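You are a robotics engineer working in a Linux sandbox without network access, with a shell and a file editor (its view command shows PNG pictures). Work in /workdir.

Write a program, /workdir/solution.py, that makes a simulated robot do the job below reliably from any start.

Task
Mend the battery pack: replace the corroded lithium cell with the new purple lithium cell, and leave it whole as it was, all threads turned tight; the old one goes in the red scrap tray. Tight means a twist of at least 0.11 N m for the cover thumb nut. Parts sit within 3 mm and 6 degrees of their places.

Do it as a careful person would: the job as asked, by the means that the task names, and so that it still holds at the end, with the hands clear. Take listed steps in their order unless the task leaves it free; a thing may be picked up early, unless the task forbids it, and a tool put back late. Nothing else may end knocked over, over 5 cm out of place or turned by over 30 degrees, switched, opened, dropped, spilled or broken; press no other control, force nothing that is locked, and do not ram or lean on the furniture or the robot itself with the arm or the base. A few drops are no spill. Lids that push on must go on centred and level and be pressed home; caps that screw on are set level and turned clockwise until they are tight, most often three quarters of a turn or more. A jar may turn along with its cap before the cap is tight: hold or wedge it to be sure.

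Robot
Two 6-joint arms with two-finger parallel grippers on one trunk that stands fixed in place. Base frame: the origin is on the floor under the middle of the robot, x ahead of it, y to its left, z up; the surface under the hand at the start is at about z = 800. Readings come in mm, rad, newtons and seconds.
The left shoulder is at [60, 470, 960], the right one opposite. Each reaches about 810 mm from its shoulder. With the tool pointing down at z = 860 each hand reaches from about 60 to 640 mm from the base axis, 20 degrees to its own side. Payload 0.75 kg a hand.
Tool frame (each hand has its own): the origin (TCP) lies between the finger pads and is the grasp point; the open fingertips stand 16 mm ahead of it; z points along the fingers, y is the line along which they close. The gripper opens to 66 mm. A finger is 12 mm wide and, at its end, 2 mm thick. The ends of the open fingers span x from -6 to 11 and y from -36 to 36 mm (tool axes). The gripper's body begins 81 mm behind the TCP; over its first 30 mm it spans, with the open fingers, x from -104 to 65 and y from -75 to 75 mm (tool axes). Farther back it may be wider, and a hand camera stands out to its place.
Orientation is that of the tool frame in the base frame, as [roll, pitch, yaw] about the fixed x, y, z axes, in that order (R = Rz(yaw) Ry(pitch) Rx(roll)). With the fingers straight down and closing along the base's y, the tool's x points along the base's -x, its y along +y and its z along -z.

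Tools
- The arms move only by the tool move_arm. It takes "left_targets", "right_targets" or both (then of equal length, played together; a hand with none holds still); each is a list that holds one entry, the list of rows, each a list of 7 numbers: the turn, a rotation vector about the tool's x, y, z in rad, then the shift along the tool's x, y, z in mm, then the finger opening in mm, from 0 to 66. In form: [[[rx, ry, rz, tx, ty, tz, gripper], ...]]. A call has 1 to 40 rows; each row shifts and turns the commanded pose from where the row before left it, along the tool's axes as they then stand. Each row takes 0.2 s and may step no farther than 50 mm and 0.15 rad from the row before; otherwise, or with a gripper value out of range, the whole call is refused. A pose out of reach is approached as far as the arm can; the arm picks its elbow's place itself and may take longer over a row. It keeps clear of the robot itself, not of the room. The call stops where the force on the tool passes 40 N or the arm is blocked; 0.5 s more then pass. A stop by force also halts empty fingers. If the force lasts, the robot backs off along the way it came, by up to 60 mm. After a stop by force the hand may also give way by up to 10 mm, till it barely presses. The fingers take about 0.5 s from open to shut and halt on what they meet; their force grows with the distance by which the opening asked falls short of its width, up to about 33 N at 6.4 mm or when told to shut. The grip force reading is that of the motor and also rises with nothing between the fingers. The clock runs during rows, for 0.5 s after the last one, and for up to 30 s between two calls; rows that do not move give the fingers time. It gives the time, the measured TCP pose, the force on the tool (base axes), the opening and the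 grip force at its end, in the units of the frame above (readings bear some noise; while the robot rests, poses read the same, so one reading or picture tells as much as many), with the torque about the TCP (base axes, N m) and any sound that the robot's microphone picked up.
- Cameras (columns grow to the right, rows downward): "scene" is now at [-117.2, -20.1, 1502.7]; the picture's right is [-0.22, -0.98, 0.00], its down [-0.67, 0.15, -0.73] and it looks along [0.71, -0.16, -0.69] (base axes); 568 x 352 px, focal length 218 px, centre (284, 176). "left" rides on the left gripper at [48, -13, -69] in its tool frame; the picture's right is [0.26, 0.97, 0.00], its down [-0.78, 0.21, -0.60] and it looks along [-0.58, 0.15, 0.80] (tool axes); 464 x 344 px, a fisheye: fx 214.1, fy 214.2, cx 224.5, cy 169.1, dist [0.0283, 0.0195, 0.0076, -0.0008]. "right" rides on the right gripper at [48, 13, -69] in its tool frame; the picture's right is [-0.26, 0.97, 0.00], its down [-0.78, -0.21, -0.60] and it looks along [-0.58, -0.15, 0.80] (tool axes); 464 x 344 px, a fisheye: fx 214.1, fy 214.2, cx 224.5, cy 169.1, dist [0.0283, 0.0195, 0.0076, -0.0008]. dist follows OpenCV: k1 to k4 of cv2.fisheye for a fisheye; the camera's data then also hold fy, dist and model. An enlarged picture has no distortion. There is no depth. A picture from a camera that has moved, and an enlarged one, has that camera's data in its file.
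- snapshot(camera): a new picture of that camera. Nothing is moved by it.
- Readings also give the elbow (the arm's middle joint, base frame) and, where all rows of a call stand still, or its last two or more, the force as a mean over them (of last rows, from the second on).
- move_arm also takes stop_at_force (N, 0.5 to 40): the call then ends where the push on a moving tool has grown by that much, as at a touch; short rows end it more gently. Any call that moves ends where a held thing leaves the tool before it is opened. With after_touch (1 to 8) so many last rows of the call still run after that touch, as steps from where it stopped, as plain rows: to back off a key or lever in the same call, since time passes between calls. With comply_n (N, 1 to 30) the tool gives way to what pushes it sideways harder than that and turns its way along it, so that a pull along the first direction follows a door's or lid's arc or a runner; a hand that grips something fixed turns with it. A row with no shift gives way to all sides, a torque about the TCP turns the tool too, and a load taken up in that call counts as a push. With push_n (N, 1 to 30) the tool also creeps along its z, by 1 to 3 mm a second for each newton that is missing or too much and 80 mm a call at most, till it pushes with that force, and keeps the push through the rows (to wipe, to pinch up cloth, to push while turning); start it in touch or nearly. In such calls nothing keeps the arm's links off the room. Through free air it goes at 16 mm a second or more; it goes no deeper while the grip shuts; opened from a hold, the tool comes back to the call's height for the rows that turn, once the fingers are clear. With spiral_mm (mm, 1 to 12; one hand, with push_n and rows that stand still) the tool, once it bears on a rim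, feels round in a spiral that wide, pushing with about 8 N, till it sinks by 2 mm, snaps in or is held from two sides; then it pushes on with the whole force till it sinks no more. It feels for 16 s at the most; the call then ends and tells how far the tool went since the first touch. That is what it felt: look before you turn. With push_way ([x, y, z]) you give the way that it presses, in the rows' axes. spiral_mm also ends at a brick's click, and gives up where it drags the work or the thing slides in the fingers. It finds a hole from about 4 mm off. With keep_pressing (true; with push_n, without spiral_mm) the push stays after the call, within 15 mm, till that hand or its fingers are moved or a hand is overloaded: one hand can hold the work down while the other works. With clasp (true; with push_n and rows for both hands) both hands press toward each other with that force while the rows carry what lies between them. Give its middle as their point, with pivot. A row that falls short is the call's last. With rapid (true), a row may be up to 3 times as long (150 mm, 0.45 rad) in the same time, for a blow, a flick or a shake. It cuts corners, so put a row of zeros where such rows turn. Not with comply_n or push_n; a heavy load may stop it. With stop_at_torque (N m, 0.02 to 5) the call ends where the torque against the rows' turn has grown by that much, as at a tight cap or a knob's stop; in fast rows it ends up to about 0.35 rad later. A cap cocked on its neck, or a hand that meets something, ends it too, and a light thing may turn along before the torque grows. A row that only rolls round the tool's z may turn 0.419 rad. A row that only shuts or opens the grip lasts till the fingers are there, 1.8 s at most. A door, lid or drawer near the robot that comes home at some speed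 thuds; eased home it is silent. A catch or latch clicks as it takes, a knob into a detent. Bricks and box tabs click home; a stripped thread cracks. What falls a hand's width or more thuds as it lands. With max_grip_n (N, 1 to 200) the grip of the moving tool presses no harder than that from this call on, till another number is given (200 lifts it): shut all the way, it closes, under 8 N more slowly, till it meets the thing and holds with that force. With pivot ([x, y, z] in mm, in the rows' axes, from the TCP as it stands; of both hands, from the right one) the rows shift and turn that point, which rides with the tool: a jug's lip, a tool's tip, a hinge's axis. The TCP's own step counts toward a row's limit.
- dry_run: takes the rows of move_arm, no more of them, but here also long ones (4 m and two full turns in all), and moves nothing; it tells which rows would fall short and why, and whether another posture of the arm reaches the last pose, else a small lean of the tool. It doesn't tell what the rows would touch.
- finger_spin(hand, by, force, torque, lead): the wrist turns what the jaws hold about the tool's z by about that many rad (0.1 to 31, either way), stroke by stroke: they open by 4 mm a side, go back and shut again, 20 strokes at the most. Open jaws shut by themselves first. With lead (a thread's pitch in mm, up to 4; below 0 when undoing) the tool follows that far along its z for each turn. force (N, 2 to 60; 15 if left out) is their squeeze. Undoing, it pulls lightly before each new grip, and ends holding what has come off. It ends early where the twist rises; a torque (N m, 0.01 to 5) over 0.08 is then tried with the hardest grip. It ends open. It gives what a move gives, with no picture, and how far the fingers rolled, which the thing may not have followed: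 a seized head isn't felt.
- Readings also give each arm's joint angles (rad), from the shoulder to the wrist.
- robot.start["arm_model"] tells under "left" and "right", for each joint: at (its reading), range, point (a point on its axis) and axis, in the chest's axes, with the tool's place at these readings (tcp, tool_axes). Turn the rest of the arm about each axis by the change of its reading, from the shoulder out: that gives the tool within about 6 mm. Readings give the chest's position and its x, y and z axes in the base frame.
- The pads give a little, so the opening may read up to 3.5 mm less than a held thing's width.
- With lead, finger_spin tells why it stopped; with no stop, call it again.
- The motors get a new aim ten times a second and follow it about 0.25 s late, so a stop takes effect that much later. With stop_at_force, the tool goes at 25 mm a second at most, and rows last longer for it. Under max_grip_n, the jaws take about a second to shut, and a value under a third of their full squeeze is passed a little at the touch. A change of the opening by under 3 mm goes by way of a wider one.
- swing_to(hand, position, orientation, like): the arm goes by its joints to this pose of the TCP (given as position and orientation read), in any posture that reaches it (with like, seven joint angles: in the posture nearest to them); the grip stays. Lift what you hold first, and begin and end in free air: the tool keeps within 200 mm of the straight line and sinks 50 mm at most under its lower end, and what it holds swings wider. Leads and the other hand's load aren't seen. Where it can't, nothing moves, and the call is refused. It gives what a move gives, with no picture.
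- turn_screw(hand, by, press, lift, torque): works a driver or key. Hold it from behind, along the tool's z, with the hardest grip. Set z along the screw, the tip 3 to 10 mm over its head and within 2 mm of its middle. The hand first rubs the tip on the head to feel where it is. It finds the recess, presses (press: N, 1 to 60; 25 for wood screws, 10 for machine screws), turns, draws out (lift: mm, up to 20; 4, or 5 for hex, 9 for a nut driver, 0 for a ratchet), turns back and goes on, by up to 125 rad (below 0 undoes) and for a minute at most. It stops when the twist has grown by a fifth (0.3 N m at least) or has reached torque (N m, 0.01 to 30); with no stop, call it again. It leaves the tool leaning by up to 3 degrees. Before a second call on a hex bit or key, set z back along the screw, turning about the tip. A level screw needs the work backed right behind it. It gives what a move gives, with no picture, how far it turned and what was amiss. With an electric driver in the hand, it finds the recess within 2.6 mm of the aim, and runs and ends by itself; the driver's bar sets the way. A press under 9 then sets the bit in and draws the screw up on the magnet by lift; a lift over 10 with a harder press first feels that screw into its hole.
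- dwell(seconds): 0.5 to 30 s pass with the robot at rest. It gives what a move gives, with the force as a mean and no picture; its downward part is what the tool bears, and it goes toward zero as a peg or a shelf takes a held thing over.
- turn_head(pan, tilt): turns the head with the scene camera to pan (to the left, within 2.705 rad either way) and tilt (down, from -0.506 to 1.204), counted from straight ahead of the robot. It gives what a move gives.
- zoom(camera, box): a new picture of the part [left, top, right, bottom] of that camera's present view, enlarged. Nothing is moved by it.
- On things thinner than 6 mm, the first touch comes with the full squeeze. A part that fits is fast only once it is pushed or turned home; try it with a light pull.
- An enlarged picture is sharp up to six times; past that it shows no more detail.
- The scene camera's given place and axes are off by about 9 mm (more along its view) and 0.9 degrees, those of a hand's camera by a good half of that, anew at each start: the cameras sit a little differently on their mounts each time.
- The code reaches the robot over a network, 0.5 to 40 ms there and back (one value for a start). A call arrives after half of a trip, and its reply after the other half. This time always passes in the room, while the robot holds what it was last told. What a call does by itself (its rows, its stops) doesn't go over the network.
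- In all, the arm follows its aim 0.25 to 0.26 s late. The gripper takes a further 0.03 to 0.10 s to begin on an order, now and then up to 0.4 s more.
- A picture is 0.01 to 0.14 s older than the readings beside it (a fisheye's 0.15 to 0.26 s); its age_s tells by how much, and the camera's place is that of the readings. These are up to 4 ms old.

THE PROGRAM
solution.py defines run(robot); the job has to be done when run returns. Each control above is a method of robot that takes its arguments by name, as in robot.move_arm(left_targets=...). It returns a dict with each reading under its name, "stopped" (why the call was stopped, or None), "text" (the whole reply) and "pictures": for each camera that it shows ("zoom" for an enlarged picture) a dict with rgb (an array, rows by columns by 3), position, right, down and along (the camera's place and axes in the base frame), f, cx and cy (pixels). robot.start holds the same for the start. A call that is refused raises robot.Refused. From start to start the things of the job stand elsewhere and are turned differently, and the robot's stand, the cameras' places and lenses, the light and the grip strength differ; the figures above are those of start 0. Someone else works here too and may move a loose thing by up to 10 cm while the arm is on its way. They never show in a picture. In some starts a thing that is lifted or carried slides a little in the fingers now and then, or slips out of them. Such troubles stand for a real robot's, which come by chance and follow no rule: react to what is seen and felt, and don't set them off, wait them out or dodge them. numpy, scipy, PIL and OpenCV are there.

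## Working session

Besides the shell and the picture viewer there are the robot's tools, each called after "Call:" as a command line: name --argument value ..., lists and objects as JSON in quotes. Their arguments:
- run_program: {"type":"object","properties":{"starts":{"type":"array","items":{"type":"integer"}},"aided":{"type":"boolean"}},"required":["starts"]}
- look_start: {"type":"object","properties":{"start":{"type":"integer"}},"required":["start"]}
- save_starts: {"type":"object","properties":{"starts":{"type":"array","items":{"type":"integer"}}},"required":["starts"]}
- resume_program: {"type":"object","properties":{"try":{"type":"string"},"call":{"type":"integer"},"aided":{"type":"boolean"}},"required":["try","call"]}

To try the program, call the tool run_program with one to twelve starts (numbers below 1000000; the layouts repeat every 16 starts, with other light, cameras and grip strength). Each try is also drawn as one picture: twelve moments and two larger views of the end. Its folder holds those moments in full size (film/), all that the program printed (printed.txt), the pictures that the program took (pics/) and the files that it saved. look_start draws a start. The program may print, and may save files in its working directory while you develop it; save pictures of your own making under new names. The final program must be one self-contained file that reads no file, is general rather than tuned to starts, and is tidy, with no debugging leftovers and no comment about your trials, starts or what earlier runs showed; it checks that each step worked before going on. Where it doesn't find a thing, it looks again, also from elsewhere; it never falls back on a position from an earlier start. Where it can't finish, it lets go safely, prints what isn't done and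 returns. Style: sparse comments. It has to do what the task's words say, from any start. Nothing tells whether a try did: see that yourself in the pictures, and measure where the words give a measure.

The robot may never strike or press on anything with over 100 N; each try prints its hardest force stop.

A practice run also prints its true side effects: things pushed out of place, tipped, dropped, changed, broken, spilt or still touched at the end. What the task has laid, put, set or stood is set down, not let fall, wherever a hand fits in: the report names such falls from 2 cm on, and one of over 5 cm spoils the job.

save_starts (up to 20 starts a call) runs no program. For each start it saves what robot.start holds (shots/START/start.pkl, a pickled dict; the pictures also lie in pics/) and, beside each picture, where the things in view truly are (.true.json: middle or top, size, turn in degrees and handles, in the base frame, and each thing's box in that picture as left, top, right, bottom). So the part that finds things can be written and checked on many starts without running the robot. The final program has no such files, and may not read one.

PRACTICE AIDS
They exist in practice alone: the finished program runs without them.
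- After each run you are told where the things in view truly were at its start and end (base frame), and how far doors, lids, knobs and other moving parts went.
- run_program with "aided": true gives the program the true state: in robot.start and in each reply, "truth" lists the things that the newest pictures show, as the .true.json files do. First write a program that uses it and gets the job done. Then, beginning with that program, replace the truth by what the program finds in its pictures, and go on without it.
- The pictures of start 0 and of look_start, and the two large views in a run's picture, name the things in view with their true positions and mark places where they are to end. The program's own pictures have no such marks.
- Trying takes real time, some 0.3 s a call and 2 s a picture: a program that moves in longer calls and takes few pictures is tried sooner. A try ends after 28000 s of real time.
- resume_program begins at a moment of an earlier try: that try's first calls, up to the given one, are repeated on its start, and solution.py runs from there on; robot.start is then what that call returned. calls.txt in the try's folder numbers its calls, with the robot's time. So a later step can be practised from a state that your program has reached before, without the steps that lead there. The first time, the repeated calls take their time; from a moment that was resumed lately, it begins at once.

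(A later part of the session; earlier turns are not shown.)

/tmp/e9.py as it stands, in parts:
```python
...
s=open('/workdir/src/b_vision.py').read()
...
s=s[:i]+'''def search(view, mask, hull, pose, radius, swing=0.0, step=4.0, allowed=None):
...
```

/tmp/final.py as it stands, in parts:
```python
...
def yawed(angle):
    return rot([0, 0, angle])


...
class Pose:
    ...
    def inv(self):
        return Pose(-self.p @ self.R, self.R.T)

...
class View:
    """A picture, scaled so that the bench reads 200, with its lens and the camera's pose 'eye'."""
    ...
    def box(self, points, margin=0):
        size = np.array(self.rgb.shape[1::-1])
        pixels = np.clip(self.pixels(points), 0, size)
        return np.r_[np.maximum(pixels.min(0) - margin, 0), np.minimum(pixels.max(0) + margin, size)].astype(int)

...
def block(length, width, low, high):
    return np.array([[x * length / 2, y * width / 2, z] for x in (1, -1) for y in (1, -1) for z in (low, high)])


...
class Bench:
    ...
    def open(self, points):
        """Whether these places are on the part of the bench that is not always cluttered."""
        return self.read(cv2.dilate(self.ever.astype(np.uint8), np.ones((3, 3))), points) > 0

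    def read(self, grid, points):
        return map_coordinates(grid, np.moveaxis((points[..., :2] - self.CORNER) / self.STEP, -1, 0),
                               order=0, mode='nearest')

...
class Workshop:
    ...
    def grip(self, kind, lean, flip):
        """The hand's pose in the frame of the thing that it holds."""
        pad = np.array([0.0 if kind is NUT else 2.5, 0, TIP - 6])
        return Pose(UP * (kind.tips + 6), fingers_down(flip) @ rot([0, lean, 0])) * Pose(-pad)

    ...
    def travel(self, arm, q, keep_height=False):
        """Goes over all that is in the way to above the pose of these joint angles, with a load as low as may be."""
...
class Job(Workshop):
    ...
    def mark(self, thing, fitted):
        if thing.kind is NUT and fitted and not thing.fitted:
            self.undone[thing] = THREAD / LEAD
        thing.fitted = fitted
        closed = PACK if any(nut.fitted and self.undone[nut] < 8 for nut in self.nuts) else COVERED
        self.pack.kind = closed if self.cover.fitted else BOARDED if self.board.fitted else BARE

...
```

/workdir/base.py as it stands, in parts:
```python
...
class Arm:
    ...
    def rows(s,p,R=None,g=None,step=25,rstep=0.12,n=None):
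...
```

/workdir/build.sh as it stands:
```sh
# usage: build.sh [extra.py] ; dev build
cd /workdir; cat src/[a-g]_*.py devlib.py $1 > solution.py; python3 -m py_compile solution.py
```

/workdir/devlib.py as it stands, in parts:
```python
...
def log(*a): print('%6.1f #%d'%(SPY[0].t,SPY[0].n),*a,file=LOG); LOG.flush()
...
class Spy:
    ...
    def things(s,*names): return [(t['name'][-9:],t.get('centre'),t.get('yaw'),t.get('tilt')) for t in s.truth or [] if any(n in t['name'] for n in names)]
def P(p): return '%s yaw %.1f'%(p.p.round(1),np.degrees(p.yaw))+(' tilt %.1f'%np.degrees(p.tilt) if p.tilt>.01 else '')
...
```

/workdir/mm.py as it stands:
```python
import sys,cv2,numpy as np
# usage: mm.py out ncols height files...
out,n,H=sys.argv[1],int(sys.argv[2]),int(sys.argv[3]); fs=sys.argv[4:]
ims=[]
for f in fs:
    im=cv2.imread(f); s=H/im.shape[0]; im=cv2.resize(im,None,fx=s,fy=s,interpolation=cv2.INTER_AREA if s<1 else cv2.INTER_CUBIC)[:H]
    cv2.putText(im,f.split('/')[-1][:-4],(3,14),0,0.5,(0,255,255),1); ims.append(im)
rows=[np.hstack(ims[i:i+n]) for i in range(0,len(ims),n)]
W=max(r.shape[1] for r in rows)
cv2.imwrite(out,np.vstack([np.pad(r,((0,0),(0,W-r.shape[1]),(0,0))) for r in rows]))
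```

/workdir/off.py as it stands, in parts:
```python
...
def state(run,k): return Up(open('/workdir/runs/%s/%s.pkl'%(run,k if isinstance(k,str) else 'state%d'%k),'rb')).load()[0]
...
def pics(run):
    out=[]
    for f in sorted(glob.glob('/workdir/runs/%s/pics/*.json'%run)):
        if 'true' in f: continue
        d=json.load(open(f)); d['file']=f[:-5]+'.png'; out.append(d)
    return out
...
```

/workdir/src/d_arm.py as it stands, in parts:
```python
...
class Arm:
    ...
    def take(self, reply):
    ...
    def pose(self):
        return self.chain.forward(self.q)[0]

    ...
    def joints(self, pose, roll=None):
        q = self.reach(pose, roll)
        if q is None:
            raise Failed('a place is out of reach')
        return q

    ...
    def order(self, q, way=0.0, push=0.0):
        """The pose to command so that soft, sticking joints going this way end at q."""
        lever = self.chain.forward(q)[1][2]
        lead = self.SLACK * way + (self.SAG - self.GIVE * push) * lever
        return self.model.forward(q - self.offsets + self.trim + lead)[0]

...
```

```bash
cd /workdir && python3 sum.py 037 | cut -c1-210
```

```text
== 037_start49
 449.9 #387 regard the contact board share 1.00 [-0.4   0.06 -3.42] [-0.15  0.51  0.06] grip [ 1.98  0.06 23.1 ]
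 666.7 #573 confirm the contact board 0.00 [0. 0. 0.]
 666.7 #573 TROUBLE putting back the contact board the contact board is not where it was
 674.5 #579    seek the contact board 0.74 0.83 [551.8 617.4 800.1] yaw -0.5
 691.5 #593 sight left the contact board [535.7 614.5 799.2] yaw -0.3 share [0.63 1.   1.  ] moved [-16.09  -2.87  -0.92]
 763.0 #660 regard the cover share 1.00 [ -0.79   0.56 -13.19] [0.63 0.31 0.1 ] grip [ 1.77  0.56 49.53]
    z1.9 tight 3.3:0.12 3.2:0.15 3.1:0.15 | z5.1 tight 3.8:0.04 3.5:0.13 3.4:0.17 | z4.0 tight -0.1:0.11 -0.2:0.17 -0.2:0.20
== 037_start51
 574.3 #490 TROUBLE putting in the new cell a place is out of reach
 578.1 #496 TROUBLE putting in the new cell a place is out of reach
 582.0 #502 TROUBLE putting in the new cell a place is out of reach
 585.6 #508 TROUBLE putting in the new cell a place is out of reach
 589.6 #514 TROUBLE putting in the new cell a place is out of reach
 592.6 #519 TROUBLE putting in the new cell a place is out of reach
 595.6 #524 TROUBLE letting go a place is out of reach
 598.7 #529 TROUBLE letting go a place is out of reach
 601.7 #534 TROUBLE letting go a place is out of reach
    
== 037_start53
  62.3 #61 regard the pack share 0.75 [3.35 0.02 1.84] [-0.09  1.13 -0.01] grip [ 5.53 -0.02 69.54]
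 237.7 #214 regard thumb nut 1 share 0.48 [0.86 0.31 0.24] [-0.41  1.   -0.09] grip [-0.86  0.31 17.76]
 419.3 #361       NOTE move_arm stopped in row 13 (left hand): the held thing left the tool; the commanded pose is now the measured one ['stopped in row 13 (left hand): the held thing left t
 419.3 #361 TROUBLE taking off the cover the cover left the fingers
 433.6 #375 sight left the cover [355.  225.1 800.1] yaw 117.1 share [0.01 0.01 0.01 0.01 0.01] moved [2.3  1.11 0.05]
 441.1 #383    seek the cover 0.89 0.74 [445.9 207.1 797.9] yaw 105.4
 441.1 #383    seek the cover 0.74 0.98 [445.2 207.6 800. ] yaw 105.4
 463.2 #400 sight left the pack [353.8  63.8 806.4] yaw 57.7 share [0.33 0.25 0.3  0.29 0.32 0.3  0.33] moved [-0.02 -1.66  6.08]
 471.5 #408    seek the pack 0.52 0.09 [412.5 105.4 800.3] yaw 5.7
 471.5 #408    seek the pack 0.58 0.75 [319.8  14.2 798.8] yaw 55.9
 471.5 #408 PACK MOVED BY SOMEONE
 483.4 #415 sight left the pack [336.8  36.1 804.2] yaw 54.5 share [0.11 0.07 0.08 0.08 0.1  0.14 0.16] moved [16.92 21.96  5.4 ]
 483.4 #415 PACK MOVED BY SOMEONE
 483.4 #415 PACK MOVED BY SOMEONE
 491.6 #422 sight left the pack [373.8  96.1 802.2] yaw 3.0 share [0.03 0.03 0.04 0.05 0.03 0.04] moved [-38.69  -9.25   1.89]
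 491.6 #422 PACK MOVED BY SOMEONE
 497.8 #425    seek the pack 0.66 0.71 [350.4  61.3 800.1] yaw 56.6
 508.1 #432 sight left the pack [354.1  63.9 806.3] yaw 58.0 share [0.31 0.3  0.34 0.3  0.33 0.26 0.31] moved [3.7  2.57 6.21]
 516.2 #440    seek the pack 0.63 0.32 [560.   63.2 799.7] yaw 14.7
 516.2 #440    seek the pack 0.47 0.20 [366.8  58.9 801.1] yaw 70.1
 516.2 #440 PACK MOVED BY SOMEONE
 529.2 #447 sight left the pack [562.3  75.5 799.6] yaw -0.5 share [0.08 0.04 0.08 0.01 0.   0.02 0.02] moved [ 2.24 12.33 -0.11]
 529.2 #447 PACK MOVED BY SOMEONE
 537.3 #454 sight left the pack [354.4  64.5 806. ] yaw 56.7 share [0.12 0.38 0.32 0.28 0.33 0.32 0.22] moved [-12.38   5.59   4.87]
 546.4 #462    seek the pack 0.56 0.82 [354.3  67.1 800.7] yaw 56.1
 546.4 #462    seek the pack 0.39 0.03 [481.8 173.6 800. ] yaw 33.8
 558.0 #469 sight left the pack [348.5  59.2 814.1] yaw 57.8 share [0.29 0.15 0.33 0.27 0.33 0.31 0.31] moved [-5.88 -7.89 13.46]
 558.0 #469 PACK MOVED BY SOMEONE
 566.7 #476 sight left the pack [516.4 186.8 801.1] yaw 22.5 share [0.02 0.06 0.03 0.04 0.02 0.05 0.07] moved [34.59 13.24  1.13]
 566.7 #476 PACK MOVED BY SOMEONE
 566.7 #476 TROUBLE taking off the contact board the pack was not found
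 581.4 #486 sight left the pack [365.2  85.9 814.8] yaw 56.4 share [0.3  0.32 0.32 0.29 0.3  0.29 0.32] moved [11.38 20.35 14.5 ]
 589.7 #494    seek the pack 0.57 0.18 [380.8  98.4 800.2] yaw 82.3
 589.7 #494    seek the pack 0.59 0.74 [319.8  14.5 799. ] yaw 55.9
 589.7 #494 PACK MOVED BY SOMEONE
 601.8 #501 sight left the pack [343.8  53.4 817.8] yaw 56.4 share [0.11 0.21 0.22 0.19 0.21 0.2  0.28] moved [23.96 38.92 18.81]
 601.8 #501 PACK MOVED BY SOMEONE
 601.8 #501 PACK MOVED BY SOMEONE
 608.9 #508 sight left the pack [377.3  96.8 797.7] yaw 59.3 share [0.04 0.05 0.06 0.11 0.09 0.07 0.16] moved [-3.48 -1.6  -2.52]
 608.9 #508 PACK MOVED BY SOMEONE
 613.2 #511    seek the pack 0.66 0.71 [350.4  61.4 800.1] yaw 56.6
 623.7 #518 sight left the pack [357.   73.2 816. ] yaw 55.8 share [0.3  0.27 0.3  0.33 0.34 0.35 0.3 ] moved [ 6.56 11.84 15.94]
 632.0 #526    seek the pack 0.58 0.22 [527.2  77.7 800.4] yaw 91.3
 632.0 #526    seek the pack 0.49 0.38 [343.3  55.2 800.8] yaw 56.0
 632.0 #526 PACK MOVED BY SOMEONE
 645.8 #533 sight left the pack [526.3 127.8 801.3] yaw 89.6 share [0.1  0.13 0.09 0.11 0.12 0.13 0.16] moved [-0.95 50.07  0.85]
 645.8 #533 PACK MOVED BY SOMEONE
 653.2 #540 sight left the pack [353.2  67.6 815. ] yaw 55.8 share [0.34 0.27 0.19 0.31 0.33 0.35 0.33] moved [ 9.91 12.38 14.22]
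 662.2 #548    seek the pack 0.38 0.31 [520.2 179.4 800. ] yaw 76.0
 662.2 #548    seek the pack 0.56 0.78 [354.2  66.6 800.8] yaw 56.1
 674.4 #555 sight left the pack [348.1  60.3 815.4] yaw 56.0 share [0.35 0.35 0.15 0.32 0.35 0.35 0.32] moved [-6.06 -6.31 14.63]
 674.4 #555 PACK MOVED BY SOMEONE
 682.0 #562 sight left the pack [525.  145.2 804.5] yaw 89.7 share [0.03 0.11 0.04 0.16 0.1  0.07 0.06] moved [  4.73 -34.26   4.56]
 682.0 #562 PACK MOVED BY SOMEONE
 682.0 #562 TROUBLE taking off the contact board the pack was not found
 697.8 #572 sight left the pack [348.4  59.2 814. ] yaw 57.7 share [0.3  0.34 0.17 0.29 0.34 0.26 0.31] moved [-5.44 -6.26 13.76]
 706.2 #580    seek the pack 0.56 0.15 [399.9 110.5 799.8] yaw 34.9
 706.2 #580    seek the pack 0.61 0.70 [319.7  14.6 798.8] yaw 55.9
 706.2 #580 PACK MOVED BY SOMEONE
 718.2 #587 sight left the pack [334.2  31.4 805. ] yaw 56.6 share [0.12 0.12 0.11 0.08 0.1  0.14 0.15] moved [14.48 16.86  6.15]
 718.2 #587 PACK MOVED BY SOMEONE
 718.2 #587 PACK MOVED BY SOMEONE
 726.8 #594 sight left the pack [383.2 105.5 797. ] yaw 56.4 share [0.15 0.13 0.21 0.21 0.12 0.1 ] moved [-16.63  -4.97  -2.79]
 726.8 #594 PACK MOVED BY SOMEONE
 733.4 #597    seek the pack 0.66 0.76 [350.4  61.4 800. ] yaw 56.6
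 744.1 #604 sight left the pack [357.1  73.6 816.3] yaw 55.8 share [0.29 0.19 0.29 0.3  0.31 0.36 0.31] moved [ 6.64 12.25 16.23]
 752.4 #612    seek the pack 0.60 0.21 [560.1  62.9 800. ] yaw 15.3
 752.4 #612    seek the pack 0.49 0.18 [370.1  61.8 800. ] yaw 72.5
 752.4 #612 PACK MOVED BY SOMEONE
 765.8 #619 sight left the pack [561.8  83.3 801.4] yaw -0.6 share [0.03 0.03 0.09 0.02 0.02 0.01 0.02] moved [ 1.72 20.41  1.39]
 765.8 #619 PACK MOVED BY SOMEONE
 774.0 #626 sight left the pack [351.   58.9 805.9] yaw 57.3 share [0.1  0.26 0.05 0.24 0.34 0.31 0.23] moved [-19.09  -2.91   5.99]
 783.0 #634    seek the pack 0.56 0.74 [354.1  66.7 800.3] yaw 56.0
 783.0 #634    seek the pack 0.39 0.18 [548.4 204.2 800.1] yaw 36.4
 794.8 #641 sight left the pack [354.2  64.  805.4] yaw 57.9 share [0.33 0.34 0.34 0.3  0.33 0.26 0.32] moved [ 0.05 -2.71  5.05]
 794.8 #641 PACK MOVED BY SOMEONE
 803.8 #648 sight left the pack [561.3 213.9 798.3] yaw 42.7 share [0.05 0.04 0.03 0.03 0.04 0.06 0.04] moved [12.83  9.66 -1.8 ]
 803.8 #648 PACK MOVED BY SOMEONE
 803.8 #648 TROUBLE taking off the contact board the pack was not found
 818.1 #658 sight left the pack [356.3  72.1 815.5] yaw 55.8 share [0.32 0.32 0.32 0.31 0.32 0.36 0.33] moved [ 2.45  6.58 15.2 ]
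 826.1 #666    seek the pack 0.59 0.19 [399.5 112.5 799.9] yaw 37.1
 826.1 #666    seek the pack 0.56 0.74 [320.1  14.1 798.9] yaw 56.0
 826.1 #666 PACK MOVED BY SOMEONE
 838.1 #673 sight left the pack [337.4  36.5 805. ] yaw 55.3 share [0.14 0.08 0.1  0.11 0.11 0.16 0.17] moved [17.23 22.4   6.11]
 838.1 #673 PACK MOVED BY SOMEONE
 838.1 #673 PACK MOVED BY SOMEONE
 847.0 #680 sight left the pack [355.9  64.7 798.7] yaw 56.5 share [0.15 0.23 0.49 0.29 0.22 0.18] moved [-43.59 -47.85  -1.17]
 847.0 #680 PACK MOVED BY SOMEONE
 853.5 #683    seek the pack 0.67 0.76 [350.5  61.4 800.1] yaw 56.5
 864.4 #690 sight left the pack [357.2  73.5 815.9] yaw 55.9 share [0.28 0.17 0.29 0.3  0.33 0.36 0.32] moved [ 6.67 12.07 15.89]
 872.7 #698    seek the pack 0.63 0.19 [562.   59.7 800.2] yaw 10.2
 872.7 #698    seek the pack 0.54 0.22 [369.8  59.2 799.7] yaw 72.8
 872.7 #698 PACK MOVED BY SOMEONE
 886.5 #705 sight left the pack [561.7  59.1 799. ] yaw -0.4 share [0.16 0.17 0.1  0.08 0.1  0.14 0.14] moved [-0.31 -0.6  -1.23]
 886.5 #705 PACK MOVED BY SOMEONE
 895.7 #713 sight left the pack [354.1  64.5 805.9] yaw 56.6 tilt 0.7 share [0.11 0.39 0.33 0.3  0.35 0.31 0.23] moved [-15.68   5.31   6.17]
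 904.7 #721    seek the pack 0.52 0.82 [354.4  67.2 800.6] yaw 56.3
 904.7 #721    seek the pack 0.41 0.23 [521.1 179.6 800.7] yaw 79.5
 916.3 #728 sight left the pack [353.8  64.  806.7] yaw 57.9 share [0.32 0.35 0.35 0.29 0.31 0.28 0.31] moved [-0.62 -3.19  6.1 ]
 916.3 #728 PACK MOVED BY SOMEONE
 924.0 #735 sight left the pack [525.6 146.1 799.7] yaw 89.8 share [0.05 0.04 0.11 0.15 0.1  0.08 0.04] moved [  4.49 -33.43  -0.97]
 924.0 #735 PACK MOVED BY SOMEONE
 924.0 #735 TROUBLE taking off the contact board the pack was not found
 937.0 #745 sight left the pack [356.6  72.7 816.5] yaw 55.9 share [0.31 0.29 0.29 0.3  0.33 0.35 0.31] moved [ 2.71  7.22 16.17]
 945.0 #753    seek the pack 0.53 0.04 [396.4  95.8 800. ] yaw 56.5
 945.0 #753    seek the pack 0.58 0.69 [320.   14.5 798.3] yaw 55.7
 945.0 #753 PACK MOVED BY SOMEONE
 957.2 #760 sight left the pack [348.9  54.5 802.1] yaw 53.5 share [0.13 0.13 0.1  0.11 0.13 0.18 0.19] moved [28.9  40.03  3.76]
 957.2 #760 PACK MOVED BY SOMEONE
 957.2 #760 PACK MOVED BY SOMEONE
 964.1 #767 sight left the pack [355.2  66.  801. ] yaw 56.5 tilt 0.9 share [0.09 0.21 0.25 0.44 0.29 0.22 0.25] moved [-41.2  -29.77   1.  ]
 964.1 #767 PACK MOVED BY SOMEONE
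 968.4 #770    seek the pack 0.66 0.73 [350.4  61.4 800.2] yaw 56.5
 978.8 #777 sight left the pack [357.7  74.1 815.3] yaw 56.6 share [0.3  0.19 0.22 0.3  0.32 0.35 0.3 ] moved [ 7.3  12.73 15.11]
 986.9 #785    seek the pack 0.67 0.28 [558.4  62.3 800.1] yaw -1.0
 986.9 #785    seek the pack 0.50 0.38 [343.6  55.4 801. ] yaw 55.9
 986.9 #785 PACK MOVED BY SOMEONE
 999.4 #792 sight left the pack [561.6  58.9 795.6] yaw -0.4 share [0.16 0.16 0.1  0.13 0.14 0.15 0.15] moved [ 3.21 -3.35 -4.49]
 999.4 #792 PACK MOVED BY SOMEONE
1007.8 #799 sight left the pack [353.3  67.2 814.5] yaw 55.8 share [0.34 0.19 0.19 0.32 0.32 0.35 0.31] moved [ 9.73 11.8  13.51]
1016.7 #807    seek the pack 0.57 0.74 [354.1  66.5 800.5] yaw 56.1
1016.7 #807    seek the pack 0.40 0.31 [521.3 179.8 801. ] yaw 78.7
1028.6 #814 sight left the pack [354.2  64.1 805.8] yaw 57.9 share [0.3  0.34 0.29 0.27 0.33 0.3  0.31] moved [ 0.1  -2.42  5.26]
1028.6 #814 PACK MOVED BY SOMEONE
1036.3 #821 sight left the pack [525.3 145.8 801.8] yaw 89.8 share [0.05 0.03 0.12 0.16 0.1  0.08 0.07] moved [  3.94 -33.98   0.82]
1036.3 #821 PACK MOVED BY SOMEONE
1036.3 #821 TROUBLE taking off the contact board the pack was not found
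1049.3 #831 sight left the pack [354.4  64.1 805.1] yaw 58.0 share [0.33 0.33 0.33 0.29 0.33 0.27 0.31] moved [ 0.49 -1.39  4.83]
1057.3 #839    seek the pack 0.51 0.12 [381.7 113.5 799.8] yaw 80.9
1057.3 #839    seek the pack 0.59 0.14 [350.5  42.6 799.3] yaw 32.9
1069.1 #846 sight left the pack [361.1  71.1 797.3] yaw 56.6 share [0.04 0.28 0.23 0.27 0.33 0.33 0.28] moved [10.59 28.58 -1.94]
1069.1 #846 PACK MOVED BY SOMEONE
1076.3 #853 sight left the pack [356.8  69.3 810.9] yaw 57.5 share [0.07 0.29 0.06 0.43 0.35 0.26 0.24] moved [-24.88 -44.21  11.11]
1076.3 #853 PACK MOVED BY SOMEONE
1084.0 #856    seek the pack 0.66 0.76 [350.4  61.3 800.1] yaw 56.5
1094.7 #863 sight left the pack [348.3  60.5 813.7] yaw 56.0 share [0.32 0.23 0.18 0.32 0.36 0.34 0.3 ] moved [-2.08 -0.8  13.6 ]
1103.0 #871    seek the pack 0.62 0.23 [527.1  77.8 800.4] yaw 90.6
1103.0 #871    seek the pack 0.52 0.54 [351.5  67.2 800.3] yaw 56.0
1115.3 #878 sight left the pack [351.6  64.7 812.8] yaw 55.9 share [0.4  0.24 0.31 0.3  0.33 0.34 0.31] moved [ 0.13 -2.48 12.5 ]
1115.3 #878 PACK MOVED BY SOMEONE
1122.7 #885 sight left the pack [526.7 128.3 800.5] yaw 89.5 share [0.1  0.1  0.14 0.1  0.11 0.14 0.15] moved [-0.33 50.47  0.03]
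1122.7 #885 PACK MOVED BY SOMEONE
1131.7 #893    seek the pack 0.36 0.06 [477.3 172.9 799.9] yaw 28.2
1131.7 #893    seek the pack 0.60 0.77 [354.3  67.1 800.3] yaw 56.1
1143.2 #900 sight left the pack [356.2  71.5 814.8] yaw 57.0 share [0.29 0.32 0.16 0.3  0.32 0.33 0.31] moved [ 1.83  4.38 14.53]
1143.2 #900 PACK MOVED BY SOMEONE
1151.0 #907 sight left the pack [514.9 193.4 800.6] yaw 10.6 share [0.02 0.08 0.03 0.05 0.04 0.05 0.09] moved [37.58 20.44  0.69]
1151.0 #907 PACK MOVED BY SOMEONE
1151.0 #907 TROUBLE taking off the contact board the pack was not found
    
== 037_start72
 386.4 #321 TROUBLE taking off the contact board the fingers did not close on the contact board
 495.4 #414 TROUBLE putting the corroded cell in the scrap tray the hand camera did not show what was expected
 527.1 #445 TROUBLE putting the corroded cell in the scrap tray the hand camera did not show what was expected
 559.9 #476 TROUBLE putting the corroded cell in the scrap tray the hand camera did not show what was expected
 592.5 #507 TROUBLE putting the corroded cell in the scrap tray the hand camera did not show what was expected
 624.9 #538 TROUBLE putting the corroded cell in the scrap tray the hand camera did not show what was expected
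 657.8 #569 TROUBLE putting the corroded cell in the scrap tray the hand camera did not show what was expected
    
calibrated                   n   7 [0.78 0.8  0.84 0.88]
check pack                   n   3 [0.67 0.74 1.   1.  ]
confirm the contact board    n   2 [0.  0.1 0.5 1. ]
confirm the corroded cell    n   2 [1. 1. 1. 1.]
confirm the cover            n   1 [1. 1. 1. 1.]
confirm the new cell         n   3 [0.93 0.94 0.98 0.99]
confirm the pack             n  15 [0.97 0.98 1.   1.  ]
confirm thumb nut            n   2 [0.88 0.88 0.9  0.91]
grasp miss                   n  24 [0.2  0.32 0.66 1.53]
in hand                      n   4 [0.92 0.93 0.95 0.97]
peck depth                   n   5 [5.8 6.2 7.  7.7]
proud                        n   3 [-0.2  -0.18 -0.1   0.3 ]
put height                   n  24 [-2.2  -1.31 -0.1   1.8 ]
regard the contact board     n   4 [1. 1. 1. 1.]
regard the corroded cell     n   5 [1. 1. 1. 1.]
regard the cover             n   4 [0.97 0.98 1.   1.  ]
regard the new cell          n  11 [0.89 0.9  0.9  0.99]
regard the pack              n   4 [0.75 0.82 1.   1.  ]
regard thumb nut             n  10 [0.48 0.61 0.82 0.85]
risen                        n   8 [-0.3  -0.16  0.3   1.  ]
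sight the contact board      n   2 [1. 1. 1. 1.]
sight the corroded cell      n   4 [1. 1. 1. 1.]
sight the cover              n   3 [0.01 0.18 0.87 0.98]
sight the new cell           n   3 [0.93 0.94 0.96 0.97]
sight the pack               n  80 [0.05 0.15 0.36 0.91]
sight the scrap tray         n   2 [0.84 0.85 0.88 0.92]
sight thumb nut              n   2 [1. 1. 1. 1.]
stud                         n   2 [1. 1. 1. 1.]
watch share                  n  83 [0.98 1.   1.   1.  ]
```

```bash
cd /workdir && grep -a -A28 "== taking off the cover" runs/037_start53/log.txt | grep -av shows | cut -c1-260; grep -a "nut height" runs/037_*/log.txt
```

```text
 387.9 #337 == taking off the cover
 392.2 #340 survey the pack [354.1  65.  800. ] yaw 55.6 the scrap tray [ 315.2 -104.3  802.7] yaw 86.5 the new cell [ 433.6 -196.4  799.8] yaw -1.1 thumb nut 1 [279.8 159.9 800. ] yaw -44.9 thumb nut 2 [343.1 216.3 800. ] yaw -45.0
 400.5 #347 sight left the pack [353.9  65.5 800.3] yaw 55.8 share [0.88 0.88 0.87] moved [-0.25  0.47  0.34]
 405.6 #351 confirm the pack 0.97 [ 0.29  0.08 -0.2 ]
 410.2 #356 grasp the cover miss [-0.62 -0.07 -0.05] q [ 0.94  0.57  1.34 -0.    1.23 -1.23] lean 0.00
 419.3 #361       NOTE move_arm stopped in row 13 (left hand): the held thing left the tool; the commanded pose is now the measured one ['stopped in row 13 (left hand): the held thing left the tool; the commanded pose is now the measured one']
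 419.3 #361 TROUBLE taking off the cover the cover left the fingers 
 425.9 #368 survey the pack [353.9  65.5 800.3] yaw 55.8 the scrap tray [ 315.2 -104.3  802.7] yaw 86.5 the new cell [ 433.6 -196.4  799.8] yaw -1.1 the cover [352.7 224.  800. ] yaw 114.6 thumb nut 1 [279.8 159.9 800. ] yaw -44.9 thumb nut 2 [343.1 216.3 800.
 433.6 #375 sight left the cover [355.  225.1 800.1] yaw 117.1 share [0.01 0.01 0.01 0.01 0.01] moved [2.3  1.11 0.05]
 441.1 #383    seek the cover 0.89 0.74 [445.9 207.1 797.9] yaw 105.4
 441.1 #383    seek the cover 0.74 0.98 [445.2 207.6 800. ] yaw 105.4
 448.8 #390 sight left the cover [444.1 208.3 800.4] yaw 105.3 share [0.87 0.87 0.87] moved [-1.85  1.11  2.45]
 448.8 #390 CHECKPOINT 4 call 390 cpu 18 []
runs/037_start49/log.txt: 828.2 #725 nut height 2.9 [-1.66 -0.29  2.9 ]
runs/037_start49/log.txt:1018.1 #913 nut height 1.7 [0.71 0.85 1.69]
```

```bash
cd /workdir && ls runs/037_start53/ | sed -n '30,50p' | tr '\n' ' '; sed -n '355,363p' runs/037_start53/calls.txt | cut -c1-260; python3 mm.py /tmp/m.png 3 400 runs/037_start53/k0351* runs/037_start53/k0368* runs/037_start53/k0390* runs/037_start53/k0400*
```

```text
k0292_026_watch.jpg k0305_027_watch.jpg k0316_028_watch.jpg k0332_029_regard.jpg k0340_030_survey.jpg k0347_031_sight.jpg k0347_032_sight.jpg k0351_033_confirm.jpg k0368_034_survey.jpg k0375_035_sight.jpg k0375_036_sight.jpg k0390_037_sight.jpg k0390_038_sight.jpg k0393_039_survey.jpg k0400_040_sight.jpg k0400_041_sight.jpg k0415_042_sight.jpg k0415_043_sight.jpg k0422_044_sight.jpg k0422_045_sight.jpg k0425_046_survey.jpg 355 409.4 s swing_to
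356 410.2 s swing_to
357 410.9 s move_arm
358 412.3 s move_arm
359 415.5 s move_arm
360 416.2 s move_arm
361 419.3 s move_arm
362 420.0 s swing_to
363 420.8 s move_arm
```

View /tmp/m.png

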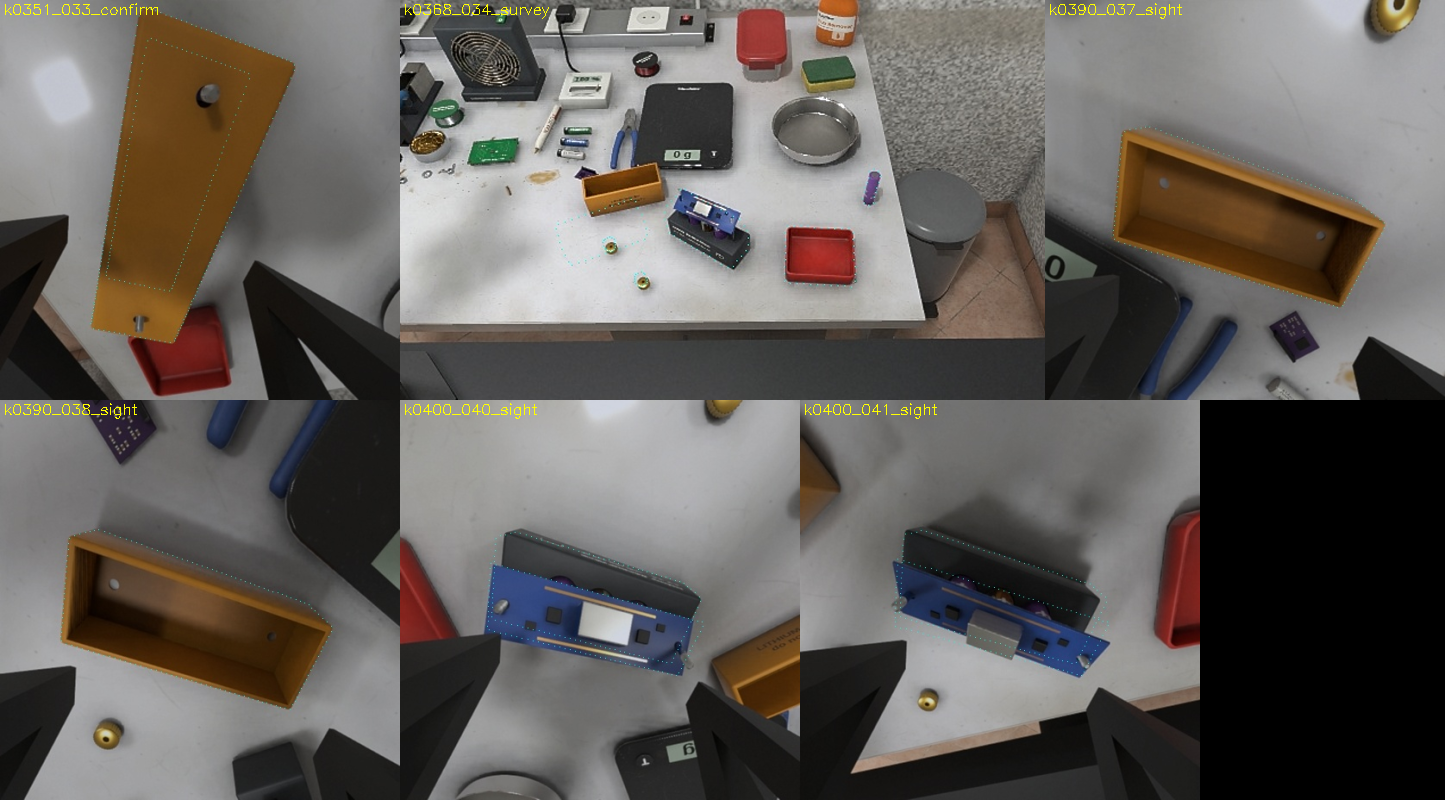

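```bash
cd /workdir && cat > /tmp/x.py <<'E'
RESUME=('037_start53',3)
def main(job,k):
    r=job.robot; arm=job.arm; arm.take(r.start); arm.aim=None; arm.asked=0.0
    def show(tag):
        z=r.zoom(camera='scene',box=View(r.snapshot(camera='scene')['pictures']['scene']).box(block(200,330,800,980)+[380,150,0]).tolist())
        cv2.imwrite('s_%s.png'%tag,z['pictures']['zoom']['rgb'][:,:,::-1])
        log(tag,P(arm.pose),arm.opening,r.things('case','contact','battery cover'))
    show('0')
    cv2.imwrite('s_hand.png',r.snapshot(camera='left')['pictures']['left']['rgb'][:,:,::-1])
E
sh build.sh /tmp/x.py; grep -a "calibrat\|move \|put " runs/037_start72/log.txt | cut -c1-220; grep -a -B8 -A3 "TROUBLE" runs/037_start51/log.txt | grep -av shows | head -16 | cut -c1-250;  grep -a -B5 -A8 "TROUBLE taking off the cont" runs/037_start72/log.txt | grep -av shows | cut -c1-200
```

```text
  36.6 #37 calibrated left [378.8  60.1 800. ] yaw 70.9 [-0.18  0.06  0.43 -0.93  0.94 -0.81] [ 5.98 -0.82 -4.39] [ 70.99 479.42 962.41] share 0.84
 179.1 #152 put thumb nut 1 [296. 172. 800.] yaw -45.0 height -1.4
 324.1 #270 put thumb nut 2 [404. 212. 800.] yaw -45.0 height -0.3
 361.6 #299 put the cover [352. 284. 800.] yaw -150.0 height 0.1
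 424.2 #350 put the contact board [344. 388. 800.] yaw -150.0 height -0.2
 460.7 #380 put the corroded cell [280. -48. 800.] yaw -67.5 height 1.8
 468.6 #386 move the corroded cell [23.02 15.4 ]
 500.3 #417 move the corroded cell [23.02 15.4 ]
 532.8 #448 move the corroded cell [23.02 15.4 ]
 565.4 #479 move the corroded cell [23.02 15.4 ]
 597.8 #510 move the corroded cell [23.02 15.4 ]
 630.6 #541 move the corroded cell [23.02 15.4 ]
 541.5 #465 survey the pack [429.4 154.8 799.7] yaw -72.4 the scrap tray [364.  -72.3 800.8] yaw 33.6 the new cell [501.2 -25.  799.8] yaw 0.5 the cover [425.9 388.  800. ] yaw -30.0 the contact board [477.7 552.4 800. ] yaw 89.7 the corroded cell [3
 541.5 #465 move the new cell [62.5 80.8]
 554.1 #472 sight left the new cell [499.8 -25.7 800.6] yaw 3.1 share [0.96 0.96 0.96] moved [-1.37 -0.78  0.83]
 560.9 #477 confirm the new cell 0.93 [ 0.48  0.37 -0.05]
 565.2 #482 grasp the new cell miss [-0.42 -0.21 -0.71] q [ 0.79  0.84  1.02  0.25  0.77 -0.47] lean 0.55
 573.4 #489 regard the new cell share 0.93 [0.08 0.42 0.39] [ 0.39 -0.17  0.07] grip [26.74  0.42 51.81]
 574.3 #490 TROUBLE putting in the new cell a place is out of reach 
 577.2 #495 regard the new cell share 0.90 [-0.05 -0.07  0.03] [-0.06 -0.08 -0.08] grip [26.76  0.34 51.75]
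 578.1 #496 TROUBLE putting in the new cell a place is out of reach 
 581.0 #501 regard the new cell share 0.90 [ 0.01 -0.03 -0.01] [-0.08  0.08  0.02] grip [26.75  0.32 51.77]
 582.0 #502 TROUBLE putting in the new cell a place is out of reach 
 584.8 #507 regard the new cell share 0.92 [ 0.04 -0.05 -0.01] [-0.03 -0.02 -0.03] grip [26.72  0.27 51.81]
 585.6 #508 TROUBLE putting in the new cell a place is out of reach 
 588.6 #513 regard the new cell share 0.89 [-0.02 -0.02  0.02] [-0.05 -0.05  0.16] grip [26.73  0.25 51.78]
 589.6 #514 TROUBLE putting in the new cell a place is out of reach 
 591.8 #518 regard the new cell share 0.90 [-0.   -0.03 -0.04] [-0.03  0.09  0.01] grip [26.76  0.22 51.81]
 376.3 #312 sight left the pack [375.   60.9 800.5] yaw 70.2 share [0.87 0.87 0.87] moved [0.07 0.69 0.28]
 381.8 #316 confirm the pack 1.00 [-0.43  0.18  0.11]
 384.7 #319 grasp the contact board miss [ 0.33  0.09 -0.31] q [ 0.95  0.64  1.18  0.    1.32 -0.97] lean 0.00
 386.4 #321 TROUBLE taking off the contact board the fingers did not close on the contact board 
 394.6 #327 survey the pack [375.   60.9 800.5] yaw 70.2 the scrap tray [ 316.6 -149.5  799.4] yaw -90.7 the new cell [471.8  76.9 799.2] yaw 0.5 the cover [353.6 282.1 800. ] yaw -150.6 thumb nut 1 [
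```

Call:
resume_program --try "037_start53" --call 360 --aided true

```text
start 53: the program ran to its end; ended at 416 s after 3 calls; force stops 0; side effects: pack cover is still touched; picture: runs/038_start53/film.png
truly, at the start (base frame, mm): battery case middle [410.0, 46.0, 849.0], turned -123.0 degrees; purple lithium cell middle [432.0, -180.0, 832.0], turned -22.0 degrees; orange battery cover middle [410.0, 46.0, 865.0], turned -123.0 degrees; cover thumb nut middle [435.0, 85.0, 894.0], turned -123.0 degrees; cover thumb nut middle [384.0, 6.0, 894.0], turned -123.0 degrees; red scrap tray top [320.0, -90.0, 804.0], turned 86.0 degrees; red scrap tray middle [320.0, -90.0, 812.0], turned 86.0 degrees; steel parts dish middle [570.0, -100.0, 821.0], turned -90.0 degrees; parts scale tare button middle [524.0, 75.0, 819.0], slid to -0.0 (shut 0.0, open 2.0); purple spare board middle [495.0, 295.0, 804.0], turned -113.0 degrees; pliers middle [581.0, 229.0, 807.0], turned 2.0 degrees; parts scale middle [610.0, 130.0, 809.0], turned -90.0 degrees; silver rechargeable cell middle [540.0, 330.0, 807.0], turned 169.0 degrees
truly, at the end (base frame, mm): battery case middle [354.0, 75.0, 849.0], turned -124.0 degrees; purple lithium cell middle [368.0, 95.0, 838.0], turned -124.0 degrees; purple lithium cell middle [432.0, -180.0, 832.0], turned -22.0 degrees; purple lithium cell middle [341.0, 55.0, 838.0], turned -124.0 degrees; blue contact board middle [354.0, 75.0, 878.0], turned -124.0 degrees; orange battery cover middle [351.0, 78.0, 939.0], turned -124.0 degrees; cover thumb nut middle [279.0, 169.0, 805.0], turned 115.0 degrees; cover thumb nut middle [341.0, 226.0, 805.0], turned 113.0 degrees; corroded lithium cell middle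 [354.0, 75.0, 838.0], turned -124.0 degrees; red scrap tray top [320.0, -90.0, 804.0], turned 86.0 degrees; parts scale tare button middle [524.0, 75.0, 819.0], slid to -0.0 (shut 0.0, open 2.0); red scrap tray middle [320.0, -90.0, 812.0], turned 86.0 degrees; parts scale middle [610.0, 130.0, 809.0], turned -90.0 degrees; purple spare board middle [495.0, 295.0, 804.0], turned -113.0 degrees; pliers middle [581.0, 229.0, 807.0], turned 2.0 degrees; steel parts dish middle [570.0, -100.0, 821.0], turned -90.0 degrees
truly, parts that move: parts scale tare button slides from 0 (shut) to 2 (open) mm: -0 at the start, -0 to -0 on the way, -0 at the end; top drawer unit drawer slides from 0 (shut) to 455 (open) mm: 0 at the start, 0 to 0 on the way, 0 at the end
```

```bash
cd /workdir && cat > /tmp/x.py <<'E'
RESUME=('037_start53',3)
def main(job,k):
    r=job.robot; arm=job.arm; arm.take(r.start); arm.asked=0.0
    arm.aim=arm.order(arm.q)
    box=View(r.snapshot(camera='scene')['pictures']['scene']).box(block(200,330,800,980)+[380,150,0]).tolist()
    def show(tag):
        z=r.zoom(camera='scene',box=box)
        cv2.imwrite('s_%s.png'%tag,z['pictures']['zoom']['rgb'][:,:,::-1])
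        log(tag,P(arm.pose),arm.opening,arm.stopped,r.things('contact','battery cover'))
    job.pack.pose=Pose([353.9,65.5,800.3],yawed(np.radians(55.8)))
    src=job.pack.pose*job.cover.seat
    c=job.cover
    c.grip=arm.pose.inv()*Pose([352,66,915.5],src.R); arm.load=c; job.mark(c,False)
    goal=Pose([352,224,800],yawed(np.radians(114.6)))
    send=arm.send
    def slow(rows):
        for i in range(0,len(rows),2):
            try: send(rows[i:i+2])
            except Dropped: pass
            show('%02d'%i)
    arm.send=slow
    try: job.travel(arm,arm.joints(goal*c.grip.inv()))
    except Failed as e: log(e)
E
sh build.sh /tmp/x.py
```

```text
(no output)
```

Call:
resume_program --try "037_start53" --call 360 --aided true

```text
start 53: the program ran to its end; ended at 423 s after 15 calls; force stops 0; side effects: none; picture: runs/039_start53/film.png
truly, at the start (base frame, mm): battery case middle [410.0, 46.0, 849.0], turned -123.0 degrees; purple lithium cell middle [432.0, -180.0, 832.0], turned -22.0 degrees; orange battery cover middle [410.0, 46.0, 865.0], turned -123.0 degrees; cover thumb nut middle [435.0, 85.0, 894.0], turned -123.0 degrees; cover thumb nut middle [384.0, 6.0, 894.0], turned -123.0 degrees; red scrap tray top [320.0, -90.0, 804.0], turned 86.0 degrees; red scrap tray middle [320.0, -90.0, 812.0], turned 86.0 degrees; steel parts dish middle [570.0, -100.0, 821.0], turned -90.0 degrees; parts scale tare button middle [524.0, 75.0, 819.0], slid to -0.0 (shut 0.0, open 2.0); purple spare board middle [495.0, 295.0, 804.0], turned -113.0 degrees; pliers middle [581.0, 229.0, 807.0], turned 2.0 degrees; parts scale middle [610.0, 130.0, 809.0], turned -90.0 degrees; silver rechargeable cell middle [540.0, 330.0,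 807.0], turned 169.0 degrees
truly, at the end (base frame, mm): battery case middle [354.0, 75.0, 849.0], turned -124.0 degrees; purple lithium cell middle [368.0, 95.0, 838.0], turned -124.0 degrees; purple lithium cell middle [432.0, -180.0, 832.0], turned -22.0 degrees; purple lithium cell middle [341.0, 55.0, 838.0], turned -124.0 degrees; blue contact board middle [354.0, 75.0, 878.0], turned -124.0 degrees; orange battery cover middle [353.0, 189.0, 830.0], turned -119.0 degrees; cover thumb nut middle [279.0, 169.0, 805.0], turned 115.0 degrees; cover thumb nut middle [370.0, 228.0, 805.0], turned 61.0 degrees; corroded lithium cell middle [354.0, 75.0, 838.0], turned -124.0 degrees; red scrap tray top [320.0, -90.0, 804.0], turned 86.0 degrees; parts scale tare button middle [524.0, 75.0, 819.0], slid to -0.0 (shut 0.0, open 2.0); pliers middle [581.0, 229.0, 807.0], turned 2.0 degrees; silver rechargeable cell middle [540.0, 330.0, 807.0], turned 169.0 degrees; blue rechargeable cell middle [570.0, 330.0, 807.0], turned 174.0 degrees; parts scale middle [610.0, 130.0, 809.0], turned -90.0 degrees; red scrap tray middle [320.0, -90.0, 812.0], turned 86.0 degrees
truly, parts that move: parts scale tare button slides from 0 (shut) to 2 (open) mm: -0 at the start, -0 to -0 on the way, -0 at the end
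```

```bash
cd /workdir && cut -c1-260 runs/039_start53/log.txt; python3 mm.py /tmp/m.png 4 300 runs/039_start53/s_*.png
```

```text
 417.3 #340 00 [351.5  89.5 961.7] yaw 64.2 tilt 179.4 44.9 None [('act board', [354.0, 75.0, 878.0], -124.0, 0), ('ery cover', [352.0, 101.0, 948.0], -115.0, 0)]
 418.3 #342 02 [350.7 113.5 962.2] yaw 72.9 tilt 179.1 44.9 None [('act board', [354.0, 75.0, 878.0], -124.0, 0), ('ery cover', [351.0, 124.0, 948.0], -107.0, 1)]
 419.2 #344 04 [350.5 136.9 963.1] yaw 81.9 tilt 179.1 44.9 None [('act board', [354.0, 75.0, 878.0], -124.0, 0), ('ery cover', [350.0, 148.0, 948.0], -98.0, 1)]
 420.2 #346 06 [350.6 160.9 963.5] yaw 91.0 tilt 178.6 35.1 None [('act board', [355.0, 74.0, 878.0], -124.0, 5), ('ery cover', [336.0, 177.0, 833.0], -116.0, 92)]
 421.2 #347       NOTE move_arm stopped in row 2 (left hand): the held thing left the tool; the commanded pose is now the measured one ['stopped in row 2 (left hand): the held thing left the tool; the commanded pose is now the measured one']
 421.2 #348 08 [348.9 168.3 964.2] yaw 93.8 tilt 178.5 0.0 stopped in row 2 (left hand): the held thing left the tool; the commanded pose is now the measured one [('act board', [354.0, 75.0, 878.0], -124.0, 0), ('ery cover', [353.0, 189.0, 830.0], -119.0, 90)]
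 422.2 #350 10 [352.7 189.7 938.2] yaw 102.6 tilt 179.1 0.0 None [('act board', [354.0, 75.0, 878.0], -124.0, 0), ('ery cover', [353.0, 189.0, 830.0], -119.0, 90)]
 422.9 #352 12 [353.8 201.5 916.1] yaw 107.6 tilt 179.1 0.0 None [('act board', [354.0, 75.0, 878.0], -124.0, 0), ('ery cover', [353.0, 189.0, 830.0], -119.0, 90)]
 422.9 #352 END [('tery case', [354.0, 75.0, 849.0], -124.0, 0), ('hium cell', [368.0, 95.0, 838.0], -124.0, 0), ('hium cell', [432.0, -180.0, 832.0], -22.0, 0), ('hium cell', [341.0, 55.0, 838.0], -124.0, 0), ('act board', [354.0, 75.0, 878.0], -124.0, 0), ('
```

```bash
cd /workdir && cat > /tmp/t.py <<'E'
exec(open('/workdir/off.py').read())
job=state('037_start72',5)
P_=pics('037_start72')
print(len(P_)); 
import re
calls=open('runs/037_start72/calls.txt').read().split('\n')
print([c for c in calls[385:416]])
print([(os.path.basename(p['file'])) for p in P_][-70:-45])
E
python3 /tmp/t.py | cut -c1-1500; sed -n '316,323p' runs/037_start72/calls.txt; grep -a -A14 "TROUBLE taking off the cont" runs/037_start72/log.txt | grep -av "shows\|survey" | cut -c1-200
```

```text
113
['386 468.6 s zoom', '387 472.8 s move_arm', '388 474.7 s move_arm', '389 475.4 s move_arm', '390 475.4 s zoom', '391 477.2 s move_arm', '392 477.9 s move_arm', '393 477.9 s zoom', '394 479.6 s move_arm', '395 480.4 s move_arm', '396 480.4 s zoom', '397 482.1 s move_arm', '398 482.9 s move_arm', '399 482.9 s zoom', '400 483.9 s move_arm', '401 485.6 s move_arm', '402 486.3 s move_arm', '403 486.3 s zoom', '404 488.3 s move_arm', '405 489.0 s move_arm', '406 489.0 s zoom', '407 490.2 s move_arm', '408 491.7 s move_arm', '409 492.4 s move_arm', '410 492.4 s zoom', '411 493.8 s move_arm', '412 494.7 s move_arm', '413 495.4 s move_arm', '414 495.5 s zoom', '415 498.2 s move_arm',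 '416 500.3 s move_arm']
['336_zoom.png', '344_zoom.png', '348_zoom.png', '351_zoom.png', '356_zoom.png', '367_zoom.png', '371_zoom.png', '375_zoom.png', '379_zoom.png', '389_zoom.png', '398_zoom.png', '402_zoom.png', '406_zoom.png', '410_zoom.png', '421_zoom.png', '429_zoom.png', '434_zoom.png', '437_zoom.png', '440_zoom.png', '443_zoom.png', '447_zoom.png', '450_zoom.png', '454_zoom.png', '458_zoom.png', '462_zoom.png']
316 381.9 s zoom
317 383.2 s move_arm
318 383.9 s swing_to
319 384.7 s swing_to
320 385.4 s move_arm
321 386.4 s move_arm
322 387.1 s move_arm
323 388.0 s move_arm
 386.4 #321 TROUBLE taking off the contact board the fingers did not close on the contact board 
 403.0 #334 sight left the pack [374.9  60.9 800.7] yaw 70.3 share [0.86 0.86 0.86] moved [-0.04  0.01  0.2 ]
 408.3 #338 confirm the pack 0.99 [-0.4   0.36 -0.2 ]
 411.2 #341 grasp the contact board miss [ 0.03 -0.02 -0.2 ] q [ 0.95  0.64  1.19 -0.    1.31 -0.97] lean 0.01
 421.4 #348 regard the contact board share 1.00 [ 0.08 -0.15 -0.09] [ 0.14 -0.19 -0.31] grip [ 2.47  0.15 19.48]
 424.2 #350 put the contact board [344. 388. 800.] yaw -150.0 height -0.2
```

```bash
cd /workdir && cat > /tmp/t.py <<'E'
exec(open('/workdir/off.py').read())
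P_=pics('037_start72')
for p in P_[-58:-44]: print(os.path.basename(p['file']),np.round(p['position']),round(p['f']),[k for k in p if k not in('position','right','down','along','f','cx','cy','file')])
E
python3 /tmp/t.py; cd runs/037_start72/pics; python3 /workdir/mm.py /tmp/m.png 4 300 43[47]_zoom.png 44[037]_zoom.png 45[048]_zoom.png; ls | grep -v json | sed -n '1,12p' | tr '\n' ' '
```

```text
406_zoom.png [ 411.   41. 1025.] 338 ['age_s']
410_zoom.png [366.  93. 988.] 323 ['age_s']
421_zoom.png [236. -25. 983.] 705 ['age_s']
429_zoom.png [-124.    0. 1490.] 472 ['age_s']
434_zoom.png [ 314. -111. 1051.] 366 ['age_s']
437_zoom.png [ 257. -151. 1051.] 381 ['age_s']
440_zoom.png [ 299. -208. 1051.] 385 ['age_s']
443_zoom.png [ 355. -164. 1051.] 366 ['age_s']
447_zoom.png [ 282. -247. 1040.] 411 ['age_s']
450_zoom.png [ 232. -181. 1040.] 336 ['age_s']
454_zoom.png [ 220. -170. 1031.] 325 ['age_s']
458_zoom.png [ 300. -228. 1028.] 275 ['age_s']
462_zoom.png [-124.    0. 1490.] 472 ['age_s']
466_zoom.png [ 316. -112. 1051.] 366 ['age_s']
000_left.png 000_right.png 000_scene.png 009_scene.png 010_zoom.png 015_zoom.png 018_zoom.png 022_zoom.png 025_zoom.png 030_zoom.png 033_zoom.png 038_zoom.png 
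```

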